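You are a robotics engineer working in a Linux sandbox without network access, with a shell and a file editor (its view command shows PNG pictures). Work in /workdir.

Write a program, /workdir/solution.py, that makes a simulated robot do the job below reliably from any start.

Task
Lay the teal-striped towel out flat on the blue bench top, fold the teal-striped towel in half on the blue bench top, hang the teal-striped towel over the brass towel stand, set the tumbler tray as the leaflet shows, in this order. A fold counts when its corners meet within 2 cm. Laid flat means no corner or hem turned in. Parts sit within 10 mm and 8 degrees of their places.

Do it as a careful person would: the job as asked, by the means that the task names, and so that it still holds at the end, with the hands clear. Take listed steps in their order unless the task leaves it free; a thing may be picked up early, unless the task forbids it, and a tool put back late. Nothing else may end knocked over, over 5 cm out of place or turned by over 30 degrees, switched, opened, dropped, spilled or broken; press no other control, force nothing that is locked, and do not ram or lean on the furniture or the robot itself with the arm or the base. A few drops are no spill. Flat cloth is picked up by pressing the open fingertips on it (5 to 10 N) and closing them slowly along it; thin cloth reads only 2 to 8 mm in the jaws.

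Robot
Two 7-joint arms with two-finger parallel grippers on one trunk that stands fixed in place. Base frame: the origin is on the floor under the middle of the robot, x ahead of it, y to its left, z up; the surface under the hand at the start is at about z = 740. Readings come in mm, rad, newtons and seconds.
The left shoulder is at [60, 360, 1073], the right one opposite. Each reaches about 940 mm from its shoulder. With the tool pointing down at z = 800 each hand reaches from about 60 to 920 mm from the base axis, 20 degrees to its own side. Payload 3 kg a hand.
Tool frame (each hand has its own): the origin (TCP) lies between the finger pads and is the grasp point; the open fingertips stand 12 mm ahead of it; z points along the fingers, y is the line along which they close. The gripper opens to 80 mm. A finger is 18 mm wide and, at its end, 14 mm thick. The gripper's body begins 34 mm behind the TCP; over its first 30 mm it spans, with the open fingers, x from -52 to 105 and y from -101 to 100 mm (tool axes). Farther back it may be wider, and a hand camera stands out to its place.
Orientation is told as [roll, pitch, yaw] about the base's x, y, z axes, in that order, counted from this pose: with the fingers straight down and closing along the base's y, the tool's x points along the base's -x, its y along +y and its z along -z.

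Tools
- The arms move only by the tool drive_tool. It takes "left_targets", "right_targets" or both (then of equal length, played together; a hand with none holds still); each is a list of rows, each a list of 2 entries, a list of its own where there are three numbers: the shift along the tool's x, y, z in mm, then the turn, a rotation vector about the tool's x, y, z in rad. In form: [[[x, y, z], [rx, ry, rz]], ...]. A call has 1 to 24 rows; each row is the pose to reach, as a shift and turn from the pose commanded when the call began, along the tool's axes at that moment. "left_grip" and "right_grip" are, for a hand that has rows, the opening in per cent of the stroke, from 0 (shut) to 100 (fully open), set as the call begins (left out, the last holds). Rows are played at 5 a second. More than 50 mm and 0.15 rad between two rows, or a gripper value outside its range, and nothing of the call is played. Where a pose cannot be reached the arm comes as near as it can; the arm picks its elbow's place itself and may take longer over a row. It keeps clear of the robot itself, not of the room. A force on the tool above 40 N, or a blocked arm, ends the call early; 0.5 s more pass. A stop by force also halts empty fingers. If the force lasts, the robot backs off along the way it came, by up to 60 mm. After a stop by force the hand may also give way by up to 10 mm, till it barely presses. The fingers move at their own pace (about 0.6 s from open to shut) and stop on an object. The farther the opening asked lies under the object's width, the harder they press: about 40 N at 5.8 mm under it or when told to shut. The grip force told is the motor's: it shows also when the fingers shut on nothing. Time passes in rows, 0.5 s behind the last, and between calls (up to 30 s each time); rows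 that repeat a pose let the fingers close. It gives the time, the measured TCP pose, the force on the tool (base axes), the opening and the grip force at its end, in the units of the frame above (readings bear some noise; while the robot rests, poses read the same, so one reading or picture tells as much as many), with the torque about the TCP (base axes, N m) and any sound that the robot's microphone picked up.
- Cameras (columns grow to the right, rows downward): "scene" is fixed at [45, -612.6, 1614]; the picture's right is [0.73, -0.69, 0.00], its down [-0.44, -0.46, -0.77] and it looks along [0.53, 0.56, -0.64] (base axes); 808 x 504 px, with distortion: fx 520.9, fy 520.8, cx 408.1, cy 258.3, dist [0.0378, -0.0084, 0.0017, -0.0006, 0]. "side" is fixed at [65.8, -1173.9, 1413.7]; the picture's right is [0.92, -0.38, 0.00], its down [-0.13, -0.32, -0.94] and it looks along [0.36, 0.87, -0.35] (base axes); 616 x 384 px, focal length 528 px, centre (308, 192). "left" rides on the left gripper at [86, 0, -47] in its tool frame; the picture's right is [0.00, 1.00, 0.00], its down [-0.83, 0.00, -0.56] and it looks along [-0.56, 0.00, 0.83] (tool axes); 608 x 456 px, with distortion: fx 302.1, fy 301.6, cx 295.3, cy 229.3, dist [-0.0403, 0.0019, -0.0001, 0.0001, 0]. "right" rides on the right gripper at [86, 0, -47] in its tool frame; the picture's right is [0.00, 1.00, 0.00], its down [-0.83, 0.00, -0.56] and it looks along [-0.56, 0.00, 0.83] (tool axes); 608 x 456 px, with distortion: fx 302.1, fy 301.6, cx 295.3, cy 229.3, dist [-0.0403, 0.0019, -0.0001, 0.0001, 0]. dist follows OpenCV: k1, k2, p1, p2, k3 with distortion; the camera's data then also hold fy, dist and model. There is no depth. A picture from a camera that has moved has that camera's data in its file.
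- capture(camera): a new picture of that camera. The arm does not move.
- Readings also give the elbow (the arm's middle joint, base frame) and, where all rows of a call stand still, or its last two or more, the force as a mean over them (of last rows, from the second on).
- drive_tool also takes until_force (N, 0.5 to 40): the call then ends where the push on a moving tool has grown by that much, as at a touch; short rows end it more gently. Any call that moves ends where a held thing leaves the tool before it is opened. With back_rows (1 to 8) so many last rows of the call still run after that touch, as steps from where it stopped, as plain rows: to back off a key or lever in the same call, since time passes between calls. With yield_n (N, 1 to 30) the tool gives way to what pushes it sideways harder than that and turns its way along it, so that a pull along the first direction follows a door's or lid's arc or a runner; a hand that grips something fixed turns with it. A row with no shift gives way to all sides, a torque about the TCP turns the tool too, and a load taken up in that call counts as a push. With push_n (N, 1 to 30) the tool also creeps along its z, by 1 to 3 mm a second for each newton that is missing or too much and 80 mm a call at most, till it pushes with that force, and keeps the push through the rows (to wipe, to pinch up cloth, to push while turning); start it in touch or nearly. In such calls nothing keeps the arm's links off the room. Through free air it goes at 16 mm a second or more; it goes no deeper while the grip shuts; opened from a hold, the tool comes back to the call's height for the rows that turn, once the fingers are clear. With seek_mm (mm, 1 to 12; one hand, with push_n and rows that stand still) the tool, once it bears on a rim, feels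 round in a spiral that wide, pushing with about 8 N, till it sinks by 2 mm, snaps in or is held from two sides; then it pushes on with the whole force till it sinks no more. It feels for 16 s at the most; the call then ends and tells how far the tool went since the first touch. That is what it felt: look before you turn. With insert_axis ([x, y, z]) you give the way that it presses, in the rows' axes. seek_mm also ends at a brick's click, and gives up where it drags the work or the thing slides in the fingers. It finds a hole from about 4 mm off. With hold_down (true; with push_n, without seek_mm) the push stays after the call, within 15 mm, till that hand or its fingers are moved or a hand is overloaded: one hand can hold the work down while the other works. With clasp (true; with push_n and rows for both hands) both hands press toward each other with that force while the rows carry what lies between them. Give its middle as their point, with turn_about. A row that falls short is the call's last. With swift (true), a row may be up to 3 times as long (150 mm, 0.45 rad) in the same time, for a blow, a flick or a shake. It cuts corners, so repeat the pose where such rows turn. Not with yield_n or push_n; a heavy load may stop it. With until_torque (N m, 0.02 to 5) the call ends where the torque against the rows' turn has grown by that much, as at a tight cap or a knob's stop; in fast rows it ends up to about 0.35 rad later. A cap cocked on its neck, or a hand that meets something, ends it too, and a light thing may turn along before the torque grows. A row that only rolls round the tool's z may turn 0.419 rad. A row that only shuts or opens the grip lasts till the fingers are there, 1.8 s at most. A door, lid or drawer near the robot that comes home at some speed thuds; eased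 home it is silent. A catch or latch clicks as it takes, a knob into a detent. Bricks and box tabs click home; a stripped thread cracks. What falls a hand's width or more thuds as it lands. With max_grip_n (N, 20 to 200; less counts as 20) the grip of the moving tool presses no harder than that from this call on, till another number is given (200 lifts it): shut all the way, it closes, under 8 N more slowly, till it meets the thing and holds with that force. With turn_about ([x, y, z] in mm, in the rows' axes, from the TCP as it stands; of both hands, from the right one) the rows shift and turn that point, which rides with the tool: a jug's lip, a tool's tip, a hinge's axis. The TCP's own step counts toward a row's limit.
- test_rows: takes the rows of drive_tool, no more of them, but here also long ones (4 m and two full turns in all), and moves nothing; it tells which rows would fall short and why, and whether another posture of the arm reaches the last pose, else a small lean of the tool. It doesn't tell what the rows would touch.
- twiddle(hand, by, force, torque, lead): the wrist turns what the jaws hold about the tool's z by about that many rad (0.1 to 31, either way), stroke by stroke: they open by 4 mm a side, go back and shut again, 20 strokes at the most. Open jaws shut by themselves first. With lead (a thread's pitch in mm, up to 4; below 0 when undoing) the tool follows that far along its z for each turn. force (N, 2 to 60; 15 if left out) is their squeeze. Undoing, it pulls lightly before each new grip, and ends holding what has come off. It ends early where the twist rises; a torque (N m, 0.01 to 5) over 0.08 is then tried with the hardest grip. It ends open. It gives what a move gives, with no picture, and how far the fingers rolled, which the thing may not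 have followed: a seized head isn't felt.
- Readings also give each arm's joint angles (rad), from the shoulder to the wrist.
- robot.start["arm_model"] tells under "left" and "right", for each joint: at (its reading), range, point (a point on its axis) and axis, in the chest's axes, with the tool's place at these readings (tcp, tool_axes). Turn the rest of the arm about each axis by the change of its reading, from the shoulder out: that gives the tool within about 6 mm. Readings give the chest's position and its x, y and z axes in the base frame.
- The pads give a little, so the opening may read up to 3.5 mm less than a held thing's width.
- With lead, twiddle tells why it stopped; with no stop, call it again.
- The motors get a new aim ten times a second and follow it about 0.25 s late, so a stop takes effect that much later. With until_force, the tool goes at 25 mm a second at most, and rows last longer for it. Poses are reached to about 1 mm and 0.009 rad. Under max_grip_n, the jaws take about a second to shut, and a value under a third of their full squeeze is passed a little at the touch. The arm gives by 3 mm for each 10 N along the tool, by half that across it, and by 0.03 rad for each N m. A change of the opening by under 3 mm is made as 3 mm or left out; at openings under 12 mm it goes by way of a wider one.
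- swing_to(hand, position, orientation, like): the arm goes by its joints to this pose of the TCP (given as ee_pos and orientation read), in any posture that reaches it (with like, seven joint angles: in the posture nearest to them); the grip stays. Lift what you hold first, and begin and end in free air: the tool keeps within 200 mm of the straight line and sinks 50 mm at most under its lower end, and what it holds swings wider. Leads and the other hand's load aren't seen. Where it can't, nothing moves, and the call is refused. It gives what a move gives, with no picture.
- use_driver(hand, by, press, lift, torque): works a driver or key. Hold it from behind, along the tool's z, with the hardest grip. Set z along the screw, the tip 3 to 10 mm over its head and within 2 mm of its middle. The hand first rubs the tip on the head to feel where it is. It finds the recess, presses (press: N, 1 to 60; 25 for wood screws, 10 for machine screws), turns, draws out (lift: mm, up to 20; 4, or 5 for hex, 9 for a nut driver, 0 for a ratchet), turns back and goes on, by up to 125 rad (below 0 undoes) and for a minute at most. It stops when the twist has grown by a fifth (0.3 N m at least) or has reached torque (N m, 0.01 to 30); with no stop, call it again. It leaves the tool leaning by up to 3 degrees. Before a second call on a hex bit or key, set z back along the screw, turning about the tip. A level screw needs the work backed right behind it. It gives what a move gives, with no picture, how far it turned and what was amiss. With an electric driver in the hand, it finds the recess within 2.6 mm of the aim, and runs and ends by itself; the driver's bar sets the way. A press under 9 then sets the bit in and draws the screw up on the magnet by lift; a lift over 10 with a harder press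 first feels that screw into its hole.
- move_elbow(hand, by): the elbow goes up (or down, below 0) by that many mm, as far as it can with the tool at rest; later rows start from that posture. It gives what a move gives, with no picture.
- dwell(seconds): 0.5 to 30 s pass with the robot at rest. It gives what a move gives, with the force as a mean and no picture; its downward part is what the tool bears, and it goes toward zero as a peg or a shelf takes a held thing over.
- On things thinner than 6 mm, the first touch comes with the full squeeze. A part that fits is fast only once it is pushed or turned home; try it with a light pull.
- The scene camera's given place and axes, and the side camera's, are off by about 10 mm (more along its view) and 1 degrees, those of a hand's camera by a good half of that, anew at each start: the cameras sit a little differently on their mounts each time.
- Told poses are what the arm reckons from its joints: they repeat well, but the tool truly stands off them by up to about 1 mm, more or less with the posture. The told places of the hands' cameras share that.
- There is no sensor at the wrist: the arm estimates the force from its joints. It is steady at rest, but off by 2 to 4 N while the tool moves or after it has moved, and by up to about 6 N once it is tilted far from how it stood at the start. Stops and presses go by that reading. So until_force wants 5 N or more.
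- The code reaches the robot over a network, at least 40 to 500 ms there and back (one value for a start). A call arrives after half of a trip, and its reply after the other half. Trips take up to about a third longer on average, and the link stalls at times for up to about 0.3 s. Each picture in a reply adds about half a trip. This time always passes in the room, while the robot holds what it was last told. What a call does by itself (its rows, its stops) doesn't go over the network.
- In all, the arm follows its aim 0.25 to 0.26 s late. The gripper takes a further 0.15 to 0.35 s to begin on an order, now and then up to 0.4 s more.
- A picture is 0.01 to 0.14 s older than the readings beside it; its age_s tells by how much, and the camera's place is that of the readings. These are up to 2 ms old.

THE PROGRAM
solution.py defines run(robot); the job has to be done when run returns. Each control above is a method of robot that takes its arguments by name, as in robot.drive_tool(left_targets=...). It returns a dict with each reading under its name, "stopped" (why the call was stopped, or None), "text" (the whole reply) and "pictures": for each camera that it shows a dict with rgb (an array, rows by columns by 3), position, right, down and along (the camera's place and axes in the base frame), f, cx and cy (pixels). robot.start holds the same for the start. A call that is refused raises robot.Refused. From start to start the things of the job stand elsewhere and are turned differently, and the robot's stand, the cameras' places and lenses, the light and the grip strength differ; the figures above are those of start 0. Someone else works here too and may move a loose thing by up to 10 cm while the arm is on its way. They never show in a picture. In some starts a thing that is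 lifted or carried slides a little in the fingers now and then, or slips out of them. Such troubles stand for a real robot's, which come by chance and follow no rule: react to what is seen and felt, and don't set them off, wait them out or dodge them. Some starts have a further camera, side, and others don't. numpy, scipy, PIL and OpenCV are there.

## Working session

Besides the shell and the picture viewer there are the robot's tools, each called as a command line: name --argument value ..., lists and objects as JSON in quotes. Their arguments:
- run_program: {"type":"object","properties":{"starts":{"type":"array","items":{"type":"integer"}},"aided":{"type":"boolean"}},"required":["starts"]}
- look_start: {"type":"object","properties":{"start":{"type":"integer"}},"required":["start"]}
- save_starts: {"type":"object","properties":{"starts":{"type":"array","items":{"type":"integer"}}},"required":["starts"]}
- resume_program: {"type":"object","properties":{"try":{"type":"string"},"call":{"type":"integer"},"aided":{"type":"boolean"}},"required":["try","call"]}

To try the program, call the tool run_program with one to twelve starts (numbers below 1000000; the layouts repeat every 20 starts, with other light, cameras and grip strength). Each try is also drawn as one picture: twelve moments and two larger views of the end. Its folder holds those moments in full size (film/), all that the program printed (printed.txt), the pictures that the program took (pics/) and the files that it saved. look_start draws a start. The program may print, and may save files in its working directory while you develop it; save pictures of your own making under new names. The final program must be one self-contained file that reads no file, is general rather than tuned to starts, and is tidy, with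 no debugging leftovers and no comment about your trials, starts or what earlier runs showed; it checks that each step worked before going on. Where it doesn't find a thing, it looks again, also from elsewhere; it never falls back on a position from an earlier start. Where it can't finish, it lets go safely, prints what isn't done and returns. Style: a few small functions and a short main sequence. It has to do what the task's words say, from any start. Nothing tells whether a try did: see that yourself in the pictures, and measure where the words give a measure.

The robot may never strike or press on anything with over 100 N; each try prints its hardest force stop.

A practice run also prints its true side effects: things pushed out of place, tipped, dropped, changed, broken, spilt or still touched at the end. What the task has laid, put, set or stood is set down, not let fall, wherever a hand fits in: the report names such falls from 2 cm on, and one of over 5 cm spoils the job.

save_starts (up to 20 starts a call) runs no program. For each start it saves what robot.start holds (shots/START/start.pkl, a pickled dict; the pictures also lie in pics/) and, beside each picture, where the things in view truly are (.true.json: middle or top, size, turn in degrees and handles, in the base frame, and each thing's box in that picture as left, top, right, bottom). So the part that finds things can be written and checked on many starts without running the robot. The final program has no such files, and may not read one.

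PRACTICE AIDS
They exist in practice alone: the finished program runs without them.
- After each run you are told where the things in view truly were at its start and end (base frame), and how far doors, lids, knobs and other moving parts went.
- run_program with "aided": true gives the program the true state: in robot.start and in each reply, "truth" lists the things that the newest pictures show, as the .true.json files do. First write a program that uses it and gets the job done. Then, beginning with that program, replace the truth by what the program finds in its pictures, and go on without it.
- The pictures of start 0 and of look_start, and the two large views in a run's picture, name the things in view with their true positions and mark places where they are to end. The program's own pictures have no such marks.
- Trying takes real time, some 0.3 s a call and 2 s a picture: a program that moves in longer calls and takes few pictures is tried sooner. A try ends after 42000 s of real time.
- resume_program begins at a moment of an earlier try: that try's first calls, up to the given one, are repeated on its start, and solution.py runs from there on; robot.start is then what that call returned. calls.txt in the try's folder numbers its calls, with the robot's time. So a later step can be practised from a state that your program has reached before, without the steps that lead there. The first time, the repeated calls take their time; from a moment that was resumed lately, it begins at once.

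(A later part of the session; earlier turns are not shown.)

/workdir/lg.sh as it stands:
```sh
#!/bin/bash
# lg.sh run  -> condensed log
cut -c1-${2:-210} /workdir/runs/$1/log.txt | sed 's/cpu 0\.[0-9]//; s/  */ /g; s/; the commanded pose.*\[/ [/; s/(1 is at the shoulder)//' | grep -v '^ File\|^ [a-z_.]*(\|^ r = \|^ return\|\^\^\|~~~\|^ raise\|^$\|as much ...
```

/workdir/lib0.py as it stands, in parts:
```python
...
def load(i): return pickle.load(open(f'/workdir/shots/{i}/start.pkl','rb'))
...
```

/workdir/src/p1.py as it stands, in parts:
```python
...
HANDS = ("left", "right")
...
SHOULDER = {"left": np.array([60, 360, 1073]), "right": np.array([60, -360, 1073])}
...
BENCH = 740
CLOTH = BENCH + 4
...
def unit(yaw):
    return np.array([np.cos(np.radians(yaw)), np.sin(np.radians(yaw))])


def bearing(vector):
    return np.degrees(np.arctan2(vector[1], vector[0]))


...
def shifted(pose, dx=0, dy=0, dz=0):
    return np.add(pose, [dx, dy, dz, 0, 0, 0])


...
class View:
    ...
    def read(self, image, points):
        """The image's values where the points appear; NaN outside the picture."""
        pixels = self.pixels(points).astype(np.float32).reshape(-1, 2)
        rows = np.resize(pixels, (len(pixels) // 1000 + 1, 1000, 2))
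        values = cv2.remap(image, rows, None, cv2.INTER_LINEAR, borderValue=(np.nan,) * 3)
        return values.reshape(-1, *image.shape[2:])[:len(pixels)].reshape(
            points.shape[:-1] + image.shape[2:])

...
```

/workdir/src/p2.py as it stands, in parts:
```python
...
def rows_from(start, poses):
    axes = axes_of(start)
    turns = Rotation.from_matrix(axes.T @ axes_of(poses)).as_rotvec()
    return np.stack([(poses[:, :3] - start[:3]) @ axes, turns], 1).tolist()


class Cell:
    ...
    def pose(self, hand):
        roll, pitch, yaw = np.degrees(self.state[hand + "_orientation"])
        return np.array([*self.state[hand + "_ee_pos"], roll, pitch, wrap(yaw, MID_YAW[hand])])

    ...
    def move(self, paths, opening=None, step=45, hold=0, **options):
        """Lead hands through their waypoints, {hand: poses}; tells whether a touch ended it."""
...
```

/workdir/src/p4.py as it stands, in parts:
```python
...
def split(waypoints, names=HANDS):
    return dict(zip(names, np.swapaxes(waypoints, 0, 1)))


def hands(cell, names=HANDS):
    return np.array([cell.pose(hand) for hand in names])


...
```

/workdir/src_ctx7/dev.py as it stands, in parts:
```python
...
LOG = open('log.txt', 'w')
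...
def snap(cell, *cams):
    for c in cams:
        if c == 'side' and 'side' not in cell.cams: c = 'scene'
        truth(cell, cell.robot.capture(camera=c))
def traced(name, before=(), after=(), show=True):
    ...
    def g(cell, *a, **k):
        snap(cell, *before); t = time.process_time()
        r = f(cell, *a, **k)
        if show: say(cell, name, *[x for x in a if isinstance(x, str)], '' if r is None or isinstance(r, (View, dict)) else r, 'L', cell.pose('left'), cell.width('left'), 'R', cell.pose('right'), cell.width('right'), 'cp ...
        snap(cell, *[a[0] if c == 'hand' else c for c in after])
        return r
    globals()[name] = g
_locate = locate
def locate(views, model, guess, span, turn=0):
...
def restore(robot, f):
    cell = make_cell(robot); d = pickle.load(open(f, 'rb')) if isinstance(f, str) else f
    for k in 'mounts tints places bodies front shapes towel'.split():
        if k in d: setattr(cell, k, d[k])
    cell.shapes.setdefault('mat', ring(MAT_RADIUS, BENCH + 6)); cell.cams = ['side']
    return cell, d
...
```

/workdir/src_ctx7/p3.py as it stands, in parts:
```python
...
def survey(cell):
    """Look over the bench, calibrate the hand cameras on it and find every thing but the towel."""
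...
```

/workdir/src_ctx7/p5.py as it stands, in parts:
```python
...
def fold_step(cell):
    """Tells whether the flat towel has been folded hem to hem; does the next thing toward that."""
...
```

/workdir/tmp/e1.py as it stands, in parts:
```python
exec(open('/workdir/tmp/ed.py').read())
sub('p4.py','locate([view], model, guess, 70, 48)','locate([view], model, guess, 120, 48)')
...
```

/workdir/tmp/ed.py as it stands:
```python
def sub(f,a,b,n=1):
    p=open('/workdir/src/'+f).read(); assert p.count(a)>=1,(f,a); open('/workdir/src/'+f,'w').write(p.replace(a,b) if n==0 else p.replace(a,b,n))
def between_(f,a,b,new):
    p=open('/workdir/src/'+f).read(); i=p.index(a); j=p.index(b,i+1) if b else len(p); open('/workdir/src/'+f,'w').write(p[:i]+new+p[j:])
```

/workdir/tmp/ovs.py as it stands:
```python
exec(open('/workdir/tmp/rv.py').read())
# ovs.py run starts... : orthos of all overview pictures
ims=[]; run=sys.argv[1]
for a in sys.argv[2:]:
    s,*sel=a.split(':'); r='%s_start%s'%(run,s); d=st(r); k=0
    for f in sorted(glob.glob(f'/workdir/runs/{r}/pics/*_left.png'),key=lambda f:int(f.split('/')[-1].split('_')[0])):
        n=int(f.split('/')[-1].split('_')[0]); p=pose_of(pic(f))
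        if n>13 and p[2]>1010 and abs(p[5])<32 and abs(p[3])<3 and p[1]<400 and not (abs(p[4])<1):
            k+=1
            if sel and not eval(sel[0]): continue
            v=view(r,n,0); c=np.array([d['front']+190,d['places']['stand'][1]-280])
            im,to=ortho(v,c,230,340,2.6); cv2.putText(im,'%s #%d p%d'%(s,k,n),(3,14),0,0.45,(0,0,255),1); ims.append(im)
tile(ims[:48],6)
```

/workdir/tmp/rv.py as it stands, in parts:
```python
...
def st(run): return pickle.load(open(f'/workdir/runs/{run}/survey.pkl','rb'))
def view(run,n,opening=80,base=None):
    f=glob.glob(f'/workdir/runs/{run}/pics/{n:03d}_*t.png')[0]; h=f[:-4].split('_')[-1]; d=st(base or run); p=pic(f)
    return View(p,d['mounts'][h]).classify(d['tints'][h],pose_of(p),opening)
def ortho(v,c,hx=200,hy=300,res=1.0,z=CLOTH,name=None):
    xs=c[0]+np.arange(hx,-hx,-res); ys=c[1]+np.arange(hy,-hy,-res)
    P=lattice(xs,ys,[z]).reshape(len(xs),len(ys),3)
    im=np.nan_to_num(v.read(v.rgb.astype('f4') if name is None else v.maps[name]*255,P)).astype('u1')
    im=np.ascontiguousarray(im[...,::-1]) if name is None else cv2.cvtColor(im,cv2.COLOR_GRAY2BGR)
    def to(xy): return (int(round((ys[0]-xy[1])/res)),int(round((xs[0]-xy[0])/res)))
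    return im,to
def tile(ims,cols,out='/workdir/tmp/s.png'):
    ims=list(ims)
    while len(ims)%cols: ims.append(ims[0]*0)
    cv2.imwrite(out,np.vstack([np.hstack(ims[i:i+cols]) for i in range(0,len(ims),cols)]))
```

View /workdir/tmp/s.png

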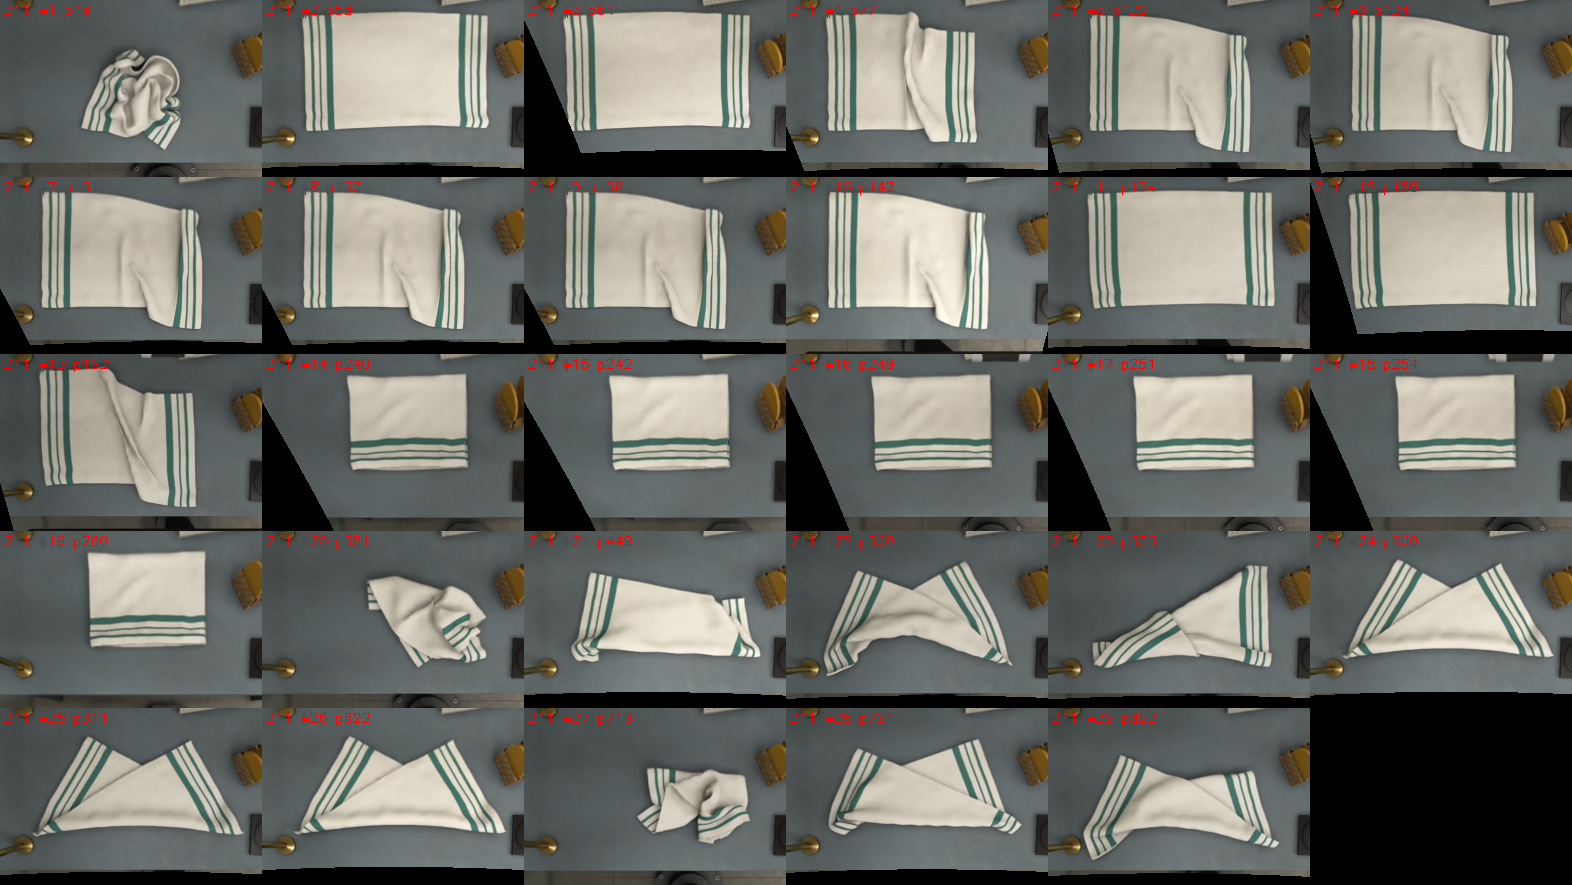

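```bash
cd /workdir; python3 tmp/ovs.py 049 218; grep -n "" runs/049_start211/calls.txt | sed -n 95,112p | cut -c1-200; ./lg.sh 049_start218 150 | grep "SETBACK\|plan_flat\|pinch \|spread" | grep "^\[" | cut -c1-150 | sed -n 1,60p
```

```text
95:95 138.9 s drive_tool
96:96 139.0 s test_rows
97:97 143.6 s drive_tool
98:98 143.7 s test_rows
99:99 146.3 s drive_tool
100:100 150.4 s swing_to
101:101 150.4 s capture
102:102 150.7 s capture
103:103 150.8 s capture
104:104 150.9 s capture
105:105 151.1 s test_rows
106:106 152.1 s drive_tool
107:107 152.2 s test_rows
108:108 153.3 s drive_tool
109:109 153.4 s capture
110:110 153.6 s capture
111:111 153.8 s capture
112:112 153.9 s capture
[ 18.5] plan_flat first [446. 94. 0.] L [ 352. 100. 1134. -0. 9. 0.] 0.0 R [ 419. -450. 1121. 0. 0. 32.] 79.9 
[ 33.6] pinch left L [374. 120. 756. 0. -0. -84.] 8.2 R [ 419. -450. 1121. 0. 0. 32.] 79.9 
[ 47.2] pinch right L [390. 265. 828. 0. 0. -90.] 3.3 R [391. -68. 757. 0. -0. 68.] 5.0 
[ 61.1] spread L [342. 314. 773. 0. 31. -90.] 3.3 R [ 344. -122. 772. -0. 0. 90.] 5.0 
[ 71.8] plan_flat edge [446. 94. 0.] L [ 404. 94. 1134. 0. 9. 1.] 0.0 R [ 420. -448. 1120. -0. 0. 33.] 79.9 
[ 83.7] pinch left L [584. 315. 757. 0. 10. -87.] 3.3 R [ 420. -448. 1120. -0. 0. 33.] 79.9 
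[ 98.9] pinch right L [584. 315. 757. 0. 10. -87.] 3.3 R [ 583. -108. 758. -0. 20. 112.] 3.0 
[100.1] SETBACK stopped in row 3 (right hand): the held thing left the tool; the commanded pose is now the measured one flat_step>spread>carry>move
[119.3] plan_flat edge [446. 94. 0.] L [ 450. 94. 1137. 0. 16. -0.] 0.0 R [ 419. -449. 1120. -0. 0. 32.] 79.5 
[137.1] pinch left L [ 598. 309. 757. 0. 10. -118.] 7.6 R [ 419. -449. 1120. -0. 0. 32.] 79.5 
[148.3] pinch right L [ 598. 308. 757. 0. 10. -118.] 7.6 R [ 591. -105. 758. 0. 30. 98.] 4.3 
[161.6] spread L [344. 313. 773. 0. 30. -90.] 5.0 R [ 346. -123. 773. -1. 0. 90.] 4.0 
[188.1] plan_flat diagonal [446. 84. 0.] L [ 426. 103. 1136. 0. 16. 0.] 0.0 R [ 420. -450. 1120. -0. 0. 32.] 79.9 
[214.9] pinch left L [ 564. 316. 757. -0. 10. -100.] 5.3 R [ 420. -450. 1120. -0. -0. 32.] 79.9 
[246.6] pinch right L [396. 258. 839. 0. -0. -90.] 5.0 R [388. -26. 760. 0. -0. 97.] 9.6 
[283.8] pinch left L [ 382. 183. 756. 0. -0. -118.] 4.6 R [395. -61. 840. 0. -0. 90.] 8.2 
[285.0] SETBACK stopped in row 3 (left hand): the held thing left the tool; the commanded pose is now the measured one flat_step>spread>carry>move
[320.8] plan_flat diagonal [446. 84. 0.] L [ 304. 99. 1125. 0. 2. -0.] 0.0 R [ 420. -449. 1120. -0. 0. 33.] 79.9 
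[333.8] pinch left L [ 379. 180. 757. 0. 0. -107.] 6.6 R [ 420. -450. 1120. -0. 0. 33.] 79.9 
[361.4] pinch right L [395. 258. 840. -0. -0. -90.] 4.6 R [424. -38. 756. 0. -0. 44.] 4.6 
[397.6] pinch left L [422. 208. 756. -0. -0. -66.] 3.0 R [397. -61. 840. -0. -0. 90.] 4.3 
[413.8] spread L [342. 304. 773. -0. 25. -90.] 2.6 R [ 344. -134. 771. -0. 0. 90.] 4.3 
[431.1] plan_flat edge [446. 94. 0.] L [ 355. 84. 1127. 0. 2. 0.] 0.0 R [ 421. -451. 1119. 0. 0. 32.] 79.9 
[446.5] pinch left L [539. 187. 756. 0. 0. -97.] 8.2 R [ 421. -451. 1119. 0. 0. 32.] 79.9 
[457.7] SETBACK stopped in row 1 (right hand): the force on the tool passed its limit at 48 N (the readings are from after the stop); th flat_step>pin
[475.3] plan_flat edge [446. 94. 0.] L [ 403. 85. 1134. 0. 9. 0.] 0.0 R [ 422. -449. 1120. 0. -0. 33.] 79.9 
[487.8] pinch left L [549. 182. 756. 0. 0. -99.] 4.0 R [ 421. -449. 1120. 0. -0. 33.] 79.9 
[498.5] SETBACK stopped in row 1 (right hand): the force on the tool passed its limit at 42 N (the readings are from after the stop); th flat_step>pin
[516.6] plan_flat diagonal [446. 84. 0.] L [ 450. 84. 1137. 0. 16. 0.] 0.0 R [ 421. -450. 1120. 0. -0. 32.] 79.9 
[533.0] pinch right L [ 420. 451. 1118. -0. 0. -33.] 79.9 R [ 343. -148. 752. -0. -0. 56.] 3.6 
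[567.7] SETBACK the fingers did not catch the towel flat_step>take_diagonal>take_lowest_corner>pinch
[583.0] SETBACK the fingers did not catch the towel towel_steps>persist
[590.2] plan_flat diagonal [446. 84. 0.] L [ 352. 100. 1134. 0. 9. 0.] 0.0 R [ 419. -450. 1120. 0. 0. 32.] 79.9 
[631.3] pinch right L [ 420. 450. 1120. 0. 0. -32.] 79.5 R [473. -28. 755. -0. -0. -15.] 3.0 
[675.5] pinch left L [367. 109. 758. 0. -1. -89.] 4.3 R [395. -62. 841. 0. 0. 90.] 2.6 
[711.6] pinch right L [395. 259. 840. -0. 0. -90.] 4.0 R [426. -56. 756. 0. 0. 52.] 8.9 
[726.3] spread L [343. 305. 772. 0. 25. -90.] 4.0 R [ 344. -134. 771. -0. 0. 89.] 7.6 
[737.0] plan_flat diagonal [446. 84. 0.] L [ 404. 86. 1135. 0. 9. 0.] 0.0 R [ 421. -449. 1120. 0. -0. 32.] 79.9 
[753.1] pinch right L [ 421. 449. 1118. 0. -0. -33.] 79.5 R [ 326. -137. 752. -0. -0. 52.] 5.3 
[782.6] pinch left L [ 368. 116. 764. 1. 0. -145.] 4.0 R [395. -60. 840. 0. 0. 90.] 5.3 
[796.9] SETBACK stopped in row 13 (left hand): the held thing left the tool; the commanded pose is now the measured one flat_step>take_diagonal>take_l
[807.0] plan_flat diagonal [446. 84. 0.] L [ 401. 99. 1137. 0. 16. 0.] 0.0 R [ 420. -450. 1120. -0. 0. 33.] 79.9 
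[821.3] pinch right L [ 421. 450. 1118. 0. -0. -33.] 79.9 R [394. -70. 760. 0. -0. 91.] 8.9 
[852.3] pinch left L [314. 123. 756. 0. -0. -94.] 4.6 R [396. -62. 841. -0. 0. 90.] 6.6 
[891.1] pinch right L [395. 258. 839. 0. -1. -90.] 4.6 R [371. -37. 756. 0. -0. 37.] 9.6 
[906.3] spread L [343. 304. 773. 0. 24. -90.] 4.3 R [ 343. -135. 772. 0. 0. 90.] 5.9 
[916.8] plan_flat diagonal [446. 84. 0.] L [ 452. 85. 1136. 0. 16. 0.] 0.0 R [ 421. -449. 1119. -0. -0. 33.] 79.9 
[929.0] pinch left L [334. 287. 755. -0. 20. -23.] 6.3 R [ 420. -450. 1120. -0. -0. 33.] 79.9 
[958.7] pinch right L [398. 260. 841. 0. 0. -90.] 6.3 R [314. 37. 758. -0. -0. 92.] 5.9 
[996.6] pinch left L [328. 182. 757. -0. -0. -43.] 4.3 R [395. -62. 841. 0. 0. 90.] 5.0 
[1012.3] spread L [344. 303. 772. -0. 24. -90.] 4.3 R [ 345. -134. 772. -1. -0. 90.] 5.0 
[1023.4] plan_flat edge [446. 94. 0.] L [ 450. 85. 1137. 0. 16. 0.] 0.0 R [ 420. -452. 1119. 0. 0. 33.] 79.9 
[1036.9] pinch left L [ 563. 207. 756. 0. 0. -126.] 4.6 R [ 420. -452. 1119. 0. 0. 33.] 79.9 
[1049.9] pinch right L [ 563. 207. 756. 0. 0. -126.] 4.6 R [ 343. -149. 759. 0. 0. 2.] 6.3 
[1064.0] spread L [344. 314. 773. 0. 32. -90.] 4.3 R [ 345. -126. 772. -1. 0. 90.] 5.3 
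[1078.0] plan_flat diagonal [446. 84. 0.] L [ 452. 95. 1136. 0. 16. 0.] 0.0 R [ 419. -450. 1118. 0. -0. 33.] 79.9 
[1097.5] pinch right L [ 420. 449. 1119. -0. -0. -32.] 79.9 R [ 348. -100. 760. 0. -1. 41.] 3.3 
[1127.8] pinch left L [410. 214. 756. 0. -0. -93.] 3.0 R [394. -60. 839. 0. 0. 90.] 3.0 
[1167.5] pinch right L [396. 258. 839. 0. 0. -90.] 3.0 R [438. -35. 756. -0. 0. 104.] 6.3 
[1183.7] spread L [344. 303. 772. 0. 25. -90.] 2.6 R [ 343. -136. 773. 0. -0. 90.] 5.9 
```

View /workdir/tmp/s.png

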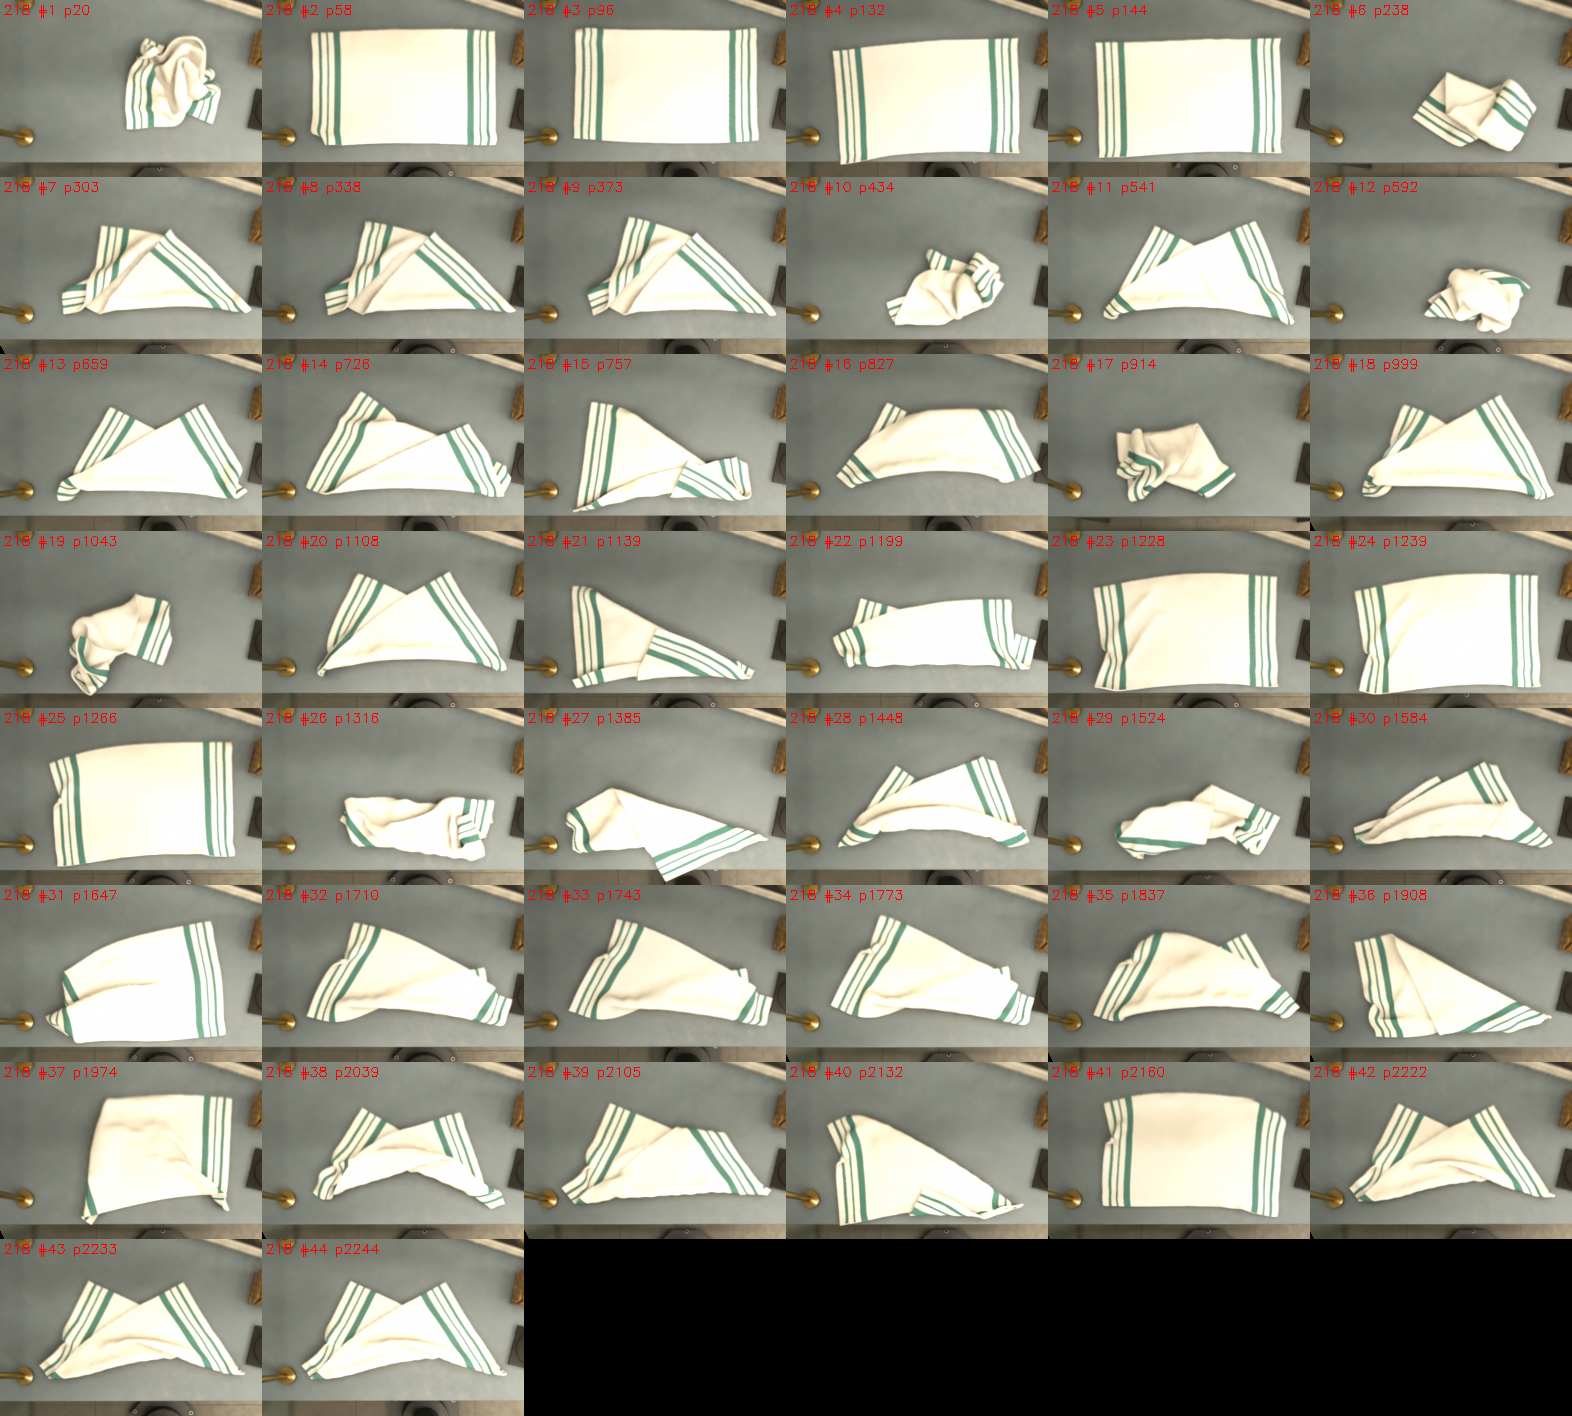

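```bash
cd /workdir; ./lg.sh 049_start218 150 | grep "\] flat\|blunt" | head -8; cat > tmp/t4.py <<'EOF'
exec(open('/workdir/tmp/rv.py').read())
r='049_start218'; d=st(r); print(d['tints']); ims=[]
for n in (58,96):
    v=view(r,n,0); c=np.array([d['front']+190,d['places']['stand'][1]-280])
    for name in (None,'cloth','teal','stripe'):
        ims.append(ortho(v,c,200,300,1.4,name=name)[0])
    for p in ([446,94,CLOTH],[446,380,BENCH],[446,-200,BENCH],[640,94,BENCH],[446,94+172,CLOTH],[446,94-172,CLOTH]): print(n,p,v.read(v.rgb.astype('f4'),np.array([p],float)))
tile(ims,4)
EOF
python3 tmp/t4.py
```

```text
[ 18.5] flat [0.38, 0.32, 0.41, 0.36] [314. 301. 301. 314.] [508. 109. 389. -72. 475. 118. 444. -77.]
[ 71.8] flat [0.7, 0.35, 0.74, 0.55] [34. 2. 34. 16.] [ 357. 321. 328. -118. 581. 322. 587. -116.]
[119.3] flat [0.68, 0.35, 0.66, 0.55] [12. 7. 12. 7.] [ 346. 321. 338. -119. 592. 316. 593. -117.]
[175.6] flat [0.67, 0.48, 0.77, 0.57] [10. 11. 11. 0.] [ 281. 314. 307. -116. 535. 328. 567. -112.]
[175.6] blunt [2. 3. 4. 3.]
[188.1] flat [0.64, 0.42, 0.65, 0.52] [3. 3. 2. 0.] [ 297. 321. 307. -116. 557. 326. 567. -114.]
[320.8] flat [0.41, 0.33, 0.68, 0.58] [343. 239. 239. 343.] [455. 120. 402. -93. 383. 178. 452. -48.]
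[431.1] flat [0.45, 0.38, 0.62, 0.38] [405. 314. 349. 405.] [491. 200. 354. 258. 538. 190. 525. 100.]
{'left': array([-0. ,  0. , -0.1], dtype=float32), 'right': array([-0. ,  0. , -0.1], dtype=float32)}
58 [446, 94, 744] [[255.  255.  245.4]]
58 [446, 380, 740] [[123. 125. 115.]]
58 [446, -200, 740] [[58.  51.2 40.2]]
58 [640, 94, 740] [[126.9 128.2 117.2]]
58 [446, 266, 744] [[195.8 207.7 179. ]]
58 [446, -78, 744] [[144.7 179.  151.6]]
96 [446, 94, 744] [[255.  255.  240.9]]
96 [446, 380, 740] [[117.  119.3 108.9]]
96 [446, -200, 740] [[59.9 54.2 43.3]]
96 [640, 94, 740] [[123.3 125.3 113.3]]
96 [446, 266, 744] [[149.5 167.2 139.7]]
96 [446, -78, 744] [[169.8 195.1 168.6]]
```

View /workdir/tmp/s.png

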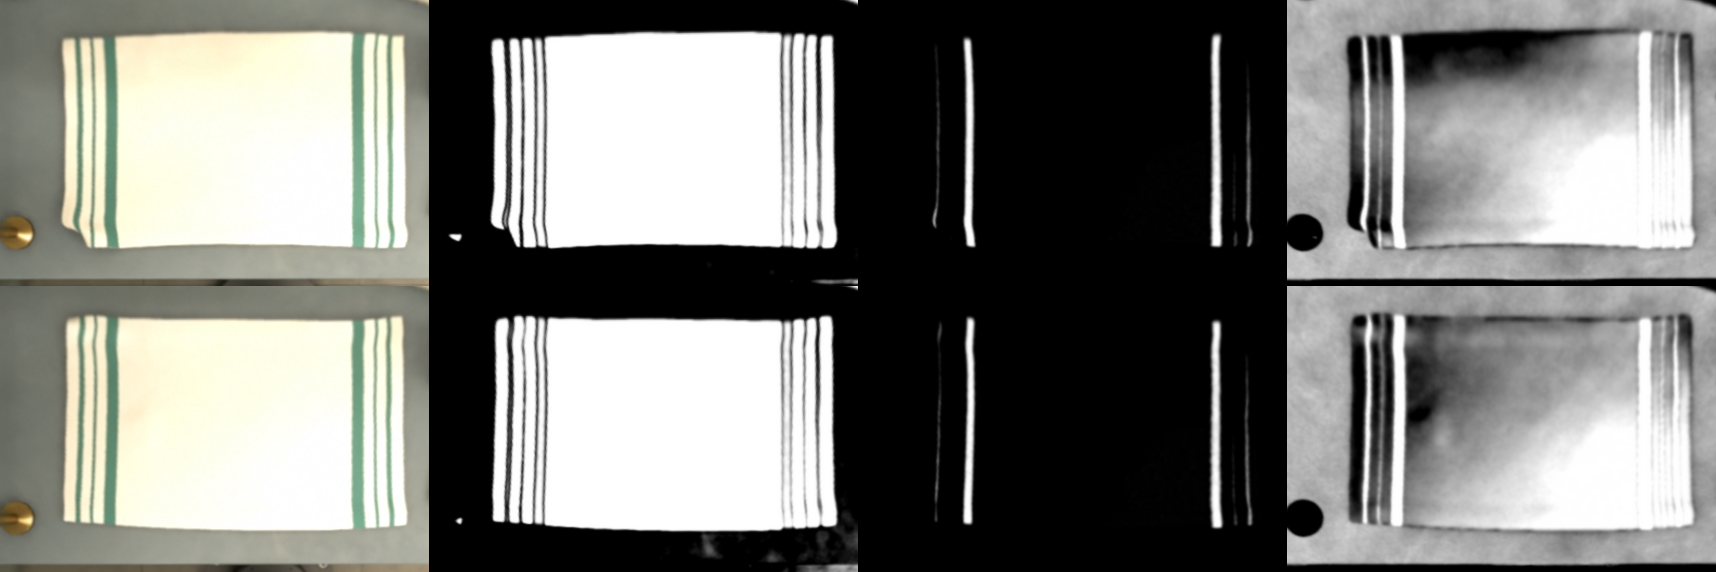

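```bash
cd /workdir; awk '$2>150 && $2<166' runs/049_start216/calls.txt | tr '\n' ';'; ./lg.sh 049_start216 150 | grep -v locate | sed -n 12,40p; cat > src/t.py <<'EOF'
def show(cell, tag):
    s = cell.state
    for h in HANDS: print(tag, h, cell.pose(h), np.round(s[h + '_joint angles'], 2).tolist(), s[h + '_elbow'])
def run(robot):
    cell, d = restore(robot, '/workdir/runs/049_start216/survey.pkl')
    cell.state = dict(robot.start); show(cell, 'start'); snap(cell, 'side', 'scene')
    for dz in (10, 35, 80):
        print(dz, robot.test_rows(left_targets=rows_from(cell.pose('left'), np.array([shifted(cell.pose('left'), dz=dz)])))['text'][:400])
    r = robot.move_elbow(hand='left', by=100); cell.state.update(r); print(r['text'][:300]); show(cell, 'elbow up')
    snap(cell, 'side', 'scene')
    cell.move(split([shifted(hands(cell), dz=35)])); show(cell, 'risen')
EOF
./make.sh src/dev.py src/t.py
```

```text
102 151.4 s drive_tool;103 155.3 s drive_tool;104 155.6 s capture;105 155.7 s capture;106 158.1 s drive_tool;107 159.7 s drive_tool;108 162.8 s drive_tool;109 162.9 s capture;110 163.0 s capture;111 163.1 s capture;112 164.7 s drive_tool;[ 16.8] edge -1 [401. 60. 65.] 0.42 0.00 0.00 0.07 314 0
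[ 16.8] plan_flat first [446. 120. 0.] L [ 352. 100. 1135. 0. 9. 0.] 0.0 R [ 419. -449. 1121. -0. 0. 32.] 80.0 
[ 28.4] pinch left L [ 440. 146. 756. 0. 0. -114.] 5.0 R [ 419. -450. 1120. -0. 0. 32.] 80.0 
[ 42.5] slide right L [438. 266. 827. -0. 0. -90.] 4.7 R [330. -5. 854. -0. 0. -33.] 0.0 
[ 55.4] pinch right L [438. 266. 828. -0. 0. -90.] 4.7 R [342. -21. 756. 0. -0. 54.] 4.7 
[ 55.4] take_near_edge L [438. 266. 828. -0. 0. -90.] 4.7 R [342. -21. 756. 0. -0. 54.] 4.7 
[ 70.2] spread L [342. 340. 772. -0. 45. -90.] 4.7 R [345. -97. 772. -0. -0. 90.] 4.3 
[ 75.6] joints right [-0.2, -0.6, -0.0, 2.5, -0.0, 1.2, -0.8]
[ 79.9] joints left [0.7, -0.4, -0.1, 2.3, 0.1, 1.4, 0.6]
[ 79.9] flat [0.92, 0.95, 0.86, 0.78] [8. 5. 1. 8.] [321. 337. 331. -99. 578. 347. 584. -92.]
[ 79.9] blunt [4. 4. 5. 4.]
[ 79.9] CHECKPOINT flat
[ 81.4] joints right [-0.2, -0.6, -0.0, 2.5, -0.0, 1.2, -0.8]
[ 83.6] joints left [0.8, 0.0, 0.0, 2.0, 0.1, 1.3, 0.7]
[ 83.6] hem_shift [-6. 60.] L [ 426. -35. 1086. 0. 9. 0.] 0.0 R [ 420. -450. 1120. 0. 0. 32.] 80.0 
[ 93.0] slide left L [446. 80. 852. -0. 0. -65.] 70.1 R [ 420. -450. 1120. 0. 0. 32.] 80.0 
[ 94.0] joints right [-0.2, -0.6, -0.0, 2.5, -0.0, 1.2, -0.8]
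[ 96.6] joints left [0.6, -0.1, 0.1, 2.1, 0.1, 1.2, 0.7]
[ 96.6] hem_shift L [ 418. 28. 1086. 0. 9. 0.] 0.0 R [ 420. -450. 1120. -0. -0. 32.] 80.0 
[109.2] pinch left L [333. -40. 756. -0. -0. 9.] 7.4 R [ 420. -450. 1120. -0. -0. 32.] 80.0 
[124.6] pinch right L [332. -39. 799. -30. 0. 8.] 4.0 R [562. -58. 758. -0. 20. 158.] 3.7 
[124.6] plan_fold [296. 75. 0.] L [332. -39. 799. -30. 0. 8.] 4.0 R [562. -58. 758. -0. 20. 158.] 3.7 
[140.9] lower [296. 75. 0.] [315. 112. -3.] [ 3. 18.] 176.0
[140.9] plan_fold [296. 75. 0.] L [412. 202. 861. 0. -0. -90.] 4.3 R [412. -50. 862. -0. -0. 90.] 3.4 
[155.3] lower [296. 75. 0.] [307. 70. -1.] [3. 3.] 257.0
 [162.8] stop/sound: stopped in row 1 (left hand): the arm was blocked (arm near the robot's body) []
[162.8] SETBACK stopped in row 1 (left hand): the arm was blocked (arm near the robot's body); the commanded pose is now the measured on fold_step>fol
[162.8] Traceback (most recent call last):
 if step(cell, *args):
1638 solution.py
```

resume_program --try "049_start216" --call 107

```text
start 216: the program crashed; ended at 164 s after 9 calls; force stops 0; side effects: none; picture: runs/050_start216/film.png
truly, at the start (base frame, mm): 
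truly, at the end (base frame, mm): 
start left [319. 202. 773.   0.   1. -90.] [-1.31, 1.36, 1.25, 2.83, -1.82, 1.29, -0.05] [217.3, 644.1, 1112.9]
start right [315. -63. 774.   0.   0.  89.] [0.65, 0.3, 0.14, 2.7, -0.3, 0.15, -0.48] [189.9, -246.0, 1350.0]
10 every row is in reach
35 every row is in reach
80 every row is in reach
time_s: 161.4
left_ee_pos: [318.4, 201.2, 772.9]
left_orientation: [0.0, 0.016, -1.574]
left_contact_force: [-1.5, -0.8, -0.7]
left_torque: [-0.07, -0.19, -0.1]
left_width: 44.3
left_gripper_force: 0.0
left_joint angles: [-1.197, 1.07, 1.237, 2.817, -1.714, 1.009, 0.002]
left_elbow: [238.0, 601.9, 1
elbow up left [318. 201. 773.   0.   1. -90.] [-1.2, 1.07, 1.24, 2.82, -1.71, 1.01, 0.0] [238.0, 601.9, 1201.0]
elbow up right [315. -63. 773.   0.   0.  89.] [0.65, 0.31, 0.14, 2.7, -0.3, 0.15, -0.48] [190.9, -246.1, 1350.1]
Traceback (most recent call last):
  File "solution.py", line 1638, in run
    cell.move(split([shifted(hands(cell), dz=35)])); show(cell, 'risen')
    ~~~~~~~~~^^^^^^^^^^^^^^^^^^^^^^^^^^^^^^^^^^^^^^
  File "solution.py", line 530, in move
    raise Setback(self.state["stopped"])
<run_path>.Setback: stopped in row 1 (left hand): the arm was blocked (arm near the robot's body); the commanded pose is now the measured one
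```

```bash
cd /workdir; awk '$2>95 && $2<126' runs/049_start211/calls.txt | tr '\n' ';'; echo; awk '$2>95 && $2<126' runs/049_start216/calls.txt | tr '\n' ';'
python3 - <<'EOF'
exec(open('/workdir/tmp/ed.py').read())
sub('dev.py','''            return r
        return g
def make_cell''','''            if n in ('drive_tool', 'move_elbow', 'swing_to'):
                for h in HANDS:
                    e, t = np.array(r[h + '_elbow']) - SHOULDER[h], np.array(r[h + '_ee_pos']) - SHOULDER[h]
                    off = e[:2] @ unit(bearing(t) + 90)
                    if POSTURE[0] or abs(off) > 130 and (h + '_targets' in k or k.get('hand') == h): print('    [%.1f] posture' % r['time_s'], n[:4], h, np.array(r[h + '_ee_pos']), np.degrees(r[h + '_orientation']), 'off %.0f' % off, np.round(r[h + '_joint angles'], 1).tolist(), file=LOG, flush=True)
            if r.get('time_s', 0) > LIMIT[0]: raise RuntimeError('dev time limit')
            return r
        return g
POSTURE, LIMIT = [0], [1300]
def make_cell''')
EOF
cat > src/t.py <<'EOF'
POSTURE[0] = 1
for n in 'pinch plan_fold release'.split(): traced(n)
def run(robot):
    cell, d = restore(robot, '/workdir/runs/049_start211/flat.pkl')
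    cell.state = dict(robot.start); cell.towel = np.array([420, 220, 0.])
    try: fold_step(cell)
    except Setback as e: print(e); snap(cell, 'side', 'scene')
EOF
./make.sh src/dev.py src/t.py; python3 -c "
import pickle; d=pickle.load(open('/workdir/shots/3/start.pkl','rb')); m=d['arm_model']['left']
for k,v in m.items(): print(k,v)"
```

```text
63 96.0 s drive_tool;64 96.1 s capture;65 96.7 s test_rows;66 98.8 s drive_tool;67 98.9 s capture;68 100.3 s drive_tool;69 102.3 s drive_tool;70 103.5 s drive_tool;71 106.1 s drive_tool;72 107.7 s drive_tool;73 107.9 s test_rows;74 112.9 s drive_tool;75 113.0 s capture;76 113.2 s test_rows;77 114.6 s drive_tool;78 114.7 s capture;79 115.7 s drive_tool;80 117.7 s drive_tool;81 118.9 s drive_tool;82 121.7 s drive_tool;83 122.1 s test_rows;84 122.2 s test_rows;85 124.9 s drive_tool;86 125.0 s capture;87 125.1 s capture;88 125.2 s capture;
72 96.6 s drive_tool;73 96.7 s capture;74 97.1 s test_rows;75 98.8 s drive_tool;76 98.9 s capture;77 100.0 s drive_tool;78 101.9 s drive_tool;79 103.1 s drive_tool;80 109.2 s drive_tool;81 110.8 s drive_tool;82 110.8 s test_rows;83 115.4 s drive_tool;84 115.5 s capture;85 115.7 s test_rows;86 117.0 s drive_tool;87 117.1 s capture;88 118.1 s drive_tool;89 120.1 s drive_tool;90 121.3 s drive_tool;91 124.6 s drive_tool;92 124.7 s test_rows;1641 solution.py
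at [0.3639, 0.03491, 0.07592, 1.76924, -0.00401, 1.33919, 0.44087]
range [[-2.86234, 2.86234], [-1.72788, 1.72788], [-2.86234, 2.86234], [0.10472, 3.03687], [-2.86234, 2.86234], [-0.57596, 3.12414], [-3.64774, 2.07694]]
point [[60.0, 360.0, 0.0], [60.0, 360.0, 0.0], [70.3, 356.1, 315.8], [144.9, 321.0, 312.9], [500.2, 153.8, 304.5], [500.2, 153.8, 304.5], [579.7, 116.4, 197.3]]
axis [[0.0, 0.0, -1.0], [0.3559, 0.9345, 0.0], [-0.0326, 0.0124, -0.9994], [0.4257, 0.9049, -0.0026], [-0.8801, 0.4147, 0.2311], [0.4265, 0.9045, 0.0012], [0.0009, -0.0018, 1.0]]
slides [False, False, False, False, False, False, False]
tcp [579.6, 116.6, 97.3]
tool_axes [[-1.0, -0.0003, 0.0009], [-0.0003, 1.0, 0.0018], [-0.0009, 0.0018, -1.0]]
```

resume_program --try "049_start211" --call 63

```text
start 211: the program ran to its end; ended at 164 s after 43 calls; force stops 0; side effects: none; picture: runs/051_start211/film.png
truly, at the start (base frame, mm): 
truly, at the end (base frame, mm):
```

```bash
cd /workdir; ./lg.sh 051_start211 170 | grep -v "locate" | awk '!/posture/ || !seen[$4 $5 $6 $7 $8]++' | cut -c1-150
```

```text
 [97.2] posture driv left [ 375. 112. 1085.] [ 0. 9. -0.] off -95 [-0.1, -0.5, 0.6, 2.4, 0.4, 1.3, 0.4]
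 [97.2] posture driv right [ 420. -450. 1120.] [-0. -0. 32.] off 10 [-0.3, -0.6, 0.0, 2.5, 0.0, 1.2, -0.8]
[ 97.2] joints right [-0.3, -0.6, 0.0, 2.5, 0.0, 1.2, -0.8]
 [98.2] posture driv left [ 389. 59. 1086.] [-0. 9. 0.] off -71 [-0.1, -0.3, 0.7, 2.3, 0.3, 1.3, 0.5]
 [98.2] posture driv right [ 420. -449. 1120.] [ 0. 0. 32.] off 9 [-0.3, -0.6, 0.0, 2.5, 0.0, 1.2, -0.8]
[ 98.2] joints left [-0.1, -0.3, 0.7, 2.3, 0.3, 1.3, 0.5]
 [99.4] posture swin left [ 388. 58. 1086.] [-0. 9. 0.] off -44 [0.2, -0.3, 0.5, 2.3, 0.2, 1.2, 0.5]
[ 99.4] relaxed left [0.2, -0.3, 0.5, 2.3, 0.2, 1.2, 0.5]
 [102.0] posture driv left [290. 45. 856.] [1. 0. 1.] off 0 [0.2, 0.0, 0.8, 2.8, -0.0, 0.4, 1.0]
 [103.1] posture driv left [290. 43. 794.] [-0. -0. -1.] off 57 [0.3, 0.3, 0.5, 2.7, -0.6, 0.2, 1.3]
 [105.1] posture driv left [290. 43. 761.] [-0. -0. -1.] off 63 [0.5, 0.4, 0.3, 2.7, -0.7, 0.2, 1.5]
 [106.3] posture driv left [290. 43. 758.] [-0. -0. -1.] off 63 [0.5, 0.4, 0.3, 2.6, -0.7, 0.2, 1.5]
 [108.9] posture driv left [291. 43. 756.] [ 0. 0. -1.] off 63 [0.5, 0.4, 0.3, 2.6, -0.7, 0.2, 1.5]
[108.9] pinch left L [291. 43. 756. 0. 0. -1.] 4.1 R [ 420. -450. 1120. 0. 0. 32.] 79.9 
 [110.5] posture driv left [291. 43. 799.] [-30. 0. -1.] off 95 [0.4, 0.4, 0.1, 2.8, -0.9, -0.5, 1.4]
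 [115.8] posture driv right [516. 49. 857.] [ 0. 10. -178.] off -53 [0.3, 0.5, 0.4, 2.1, -0.6, 0.6, -2.0]
 [117.1] posture driv right [508. 29. 856.] [ -0. 10. 178.] off -51 [0.3, 0.5, 0.4, 2.1, -0.6, 0.5, -1.9]
 [118.5] posture driv right [520. 29. 795.] [ 0. 10. 177.] off -54 [0.4, 0.6, 0.3, 2.1, -0.7, 0.5, -1.9]
 [120.5] posture driv right [525. 27. 762.] [ 0. 10. 178.] off -55 [0.4, 0.7, 0.3, 2.0, -0.7, 0.4, -1.8]
 [121.7] posture driv right [525. 27. 758.] [ -0. 10. 178.] off -54 [0.4, 0.7, 0.3, 2.0, -0.7, 0.4, -1.8]
 [127.9] posture driv right [525. 29. 757.] [ -0. 10. 178.] off -55 [0.4, 0.7, 0.3, 2.0, -0.7, 0.4, -1.8]
[127.9] pinch right L [291. 43. 799. -30. 0. -1.] 4.1 R [525. 29. 757. -0. 10. 178.] 5.8 
[127.9] plan_fold [320. 165. 0.] L [291. 43. 799. -30. 0. -1.] 4.1 R [525. 29. 757. -0. 10. 178.] 5.8 
 [133.9] posture driv left [ 323. 254. 1177.] [-14. -0. -51.] off 280 [-1.6, 1.3, 2.4, 2.5, -0.5, 1.8, 0.2]
 [133.9] posture driv right [ 477. 62. 1174.] [ -0. 5. 129.] off -11 [0.3, 0.1, 0.5, 1.7, -0.1, 1.4, -1.4]
 [137.9] posture driv left [ 273. 293. 1234.] [ 0. -0. -90.] off 300 [-1.5, 1.4, 2.7, 2.4, -0.5, 2.1, -0.3]
 [137.9] posture driv right [ 276. 38. 1232.] [ 0. 0. 90.] off 67 [0.4, -0.4, 0.5, 2.0, 0.2, 1.5, -0.7]
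 [141.8] posture driv left [ 508. 290. 1056.] [ 0. -0. -90.] off 299 [-1.3, 1.4, 2.0, 2.3, -1.2, 1.7, -0.6]
 [141.8] posture driv right [ 508. 38. 1055.] [ 0. 0. 90.] off -21 [0.3, 0.2, 0.4, 1.9, -0.1, 1.1, -0.8]
 [145.8] posture driv left [435. 290. 861.] [ 0. -0. -90.] off 323 [-1.6, 1.4, 1.5, 2.7, -1.5, 1.4, -0.5]
 [145.8] posture driv right [434. 37. 860.] [ 0. 0. 90.] off -43 [0.4, 0.4, 0.4, 2.2, -0.2, 0.6, -0.6]
[145.8] lower [320. 165. 0.] [329. 169. -1.] [4. 3.] 257.0
 [148.6] posture driv left [363. 295. 774.] [ 0. 0. -91.] off 325 [-1.7, 1.4, 1.2, 2.8, -1.8, 1.3, -0.4]
 [148.6] posture driv right [357. 42. 775.] [ 0. 0. 89.] off -52 [0.6, 0.5, 0.3, 2.3, -0.4, 0.4, -0.3]
 [151.2] posture driv left [342. 296. 774.] [ 0. 0. -91.] off 218 [-1.3, 0.6, 1.1, 2.8, -1.6, 0.6, -0.3]
 [151.2] posture driv right [336. 43. 774.] [ 0. 0. 89.] off -52 [0.6, 0.5, 0.3, 2.4, -0.4, 0.3, -0.3]
 [154.0] posture driv left [341. 296. 804.] [ -0. 0. -91.] off 20 [-0.7, 0.0, 0.8, 3.0, -0.4, 0.1, -1.1]
 [154.0] posture driv right [336. 42. 809.] [ 0. 0. 89.] off -48 [0.6, 0.4, 0.4, 2.4, -0.3, 0.4, -0.3]
[154.0] release L [341. 296. 804. -0. 0. -91.] 43.9 R [336. 42. 809. 0. 0. 89.] 43.9 
[154.0] released False False
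 [157.8] posture driv left [342. 296. 804.] [ 0. 0. -91.] off 20 [-0.7, 0.0, 0.8, 3.0, -0.4, 0.1, -1.1]
 [157.8] posture driv right [ 418. -450. 1120.] [ 0. -0. 33.] off -21 [-0.1, -0.6, -0.1, 2.5, -0.1, 1.2, -0.8]
[157.8] joints right [-0.1, -0.6, -0.1, 2.5, -0.1, 1.2, -0.8]
 no reach: left hand would fall short: row 1 (row 1: joint 4 at its end ; short by 139.0 mm and 0.785 rad; another posture of the arm reaches the
 [161.8] posture driv left [ 408. 167. 1048.] [-0. 9. -0.] off -136 [-0.5, -0.6, 0.9, 2.4, 0.5, 1.3, 0.1]
 [161.8] posture driv right [ 419. -451. 1120.] [ 0. 0. 33.] off -21 [-0.1, -0.6, -0.1, 2.5, -0.1, 1.2, -0.8]
[161.8] joints left [-0.5, -0.6, 0.9, 2.4, 0.5, 1.3, 0.1]
 [163.7] posture swin left [ 408. 167. 1047.] [ 0. 9. -0.] off -33 [0.2, -0.4, 0.3, 2.5, 0.2, 1.2, 0.4]
 [163.7] posture swin right [ 419. -450. 1120.] [ 0. 0. 33.] off -21 [-0.1, -0.6, -0.1, 2.5, -0.1, 1.2, -0.8]
[163.7] relaxed left [0.2, -0.4, 0.3, 2.5, 0.2, 1.2, 0.4]
[163.7] fold error [-4. 6. -3. -2.] [329. 169. -1.]
```

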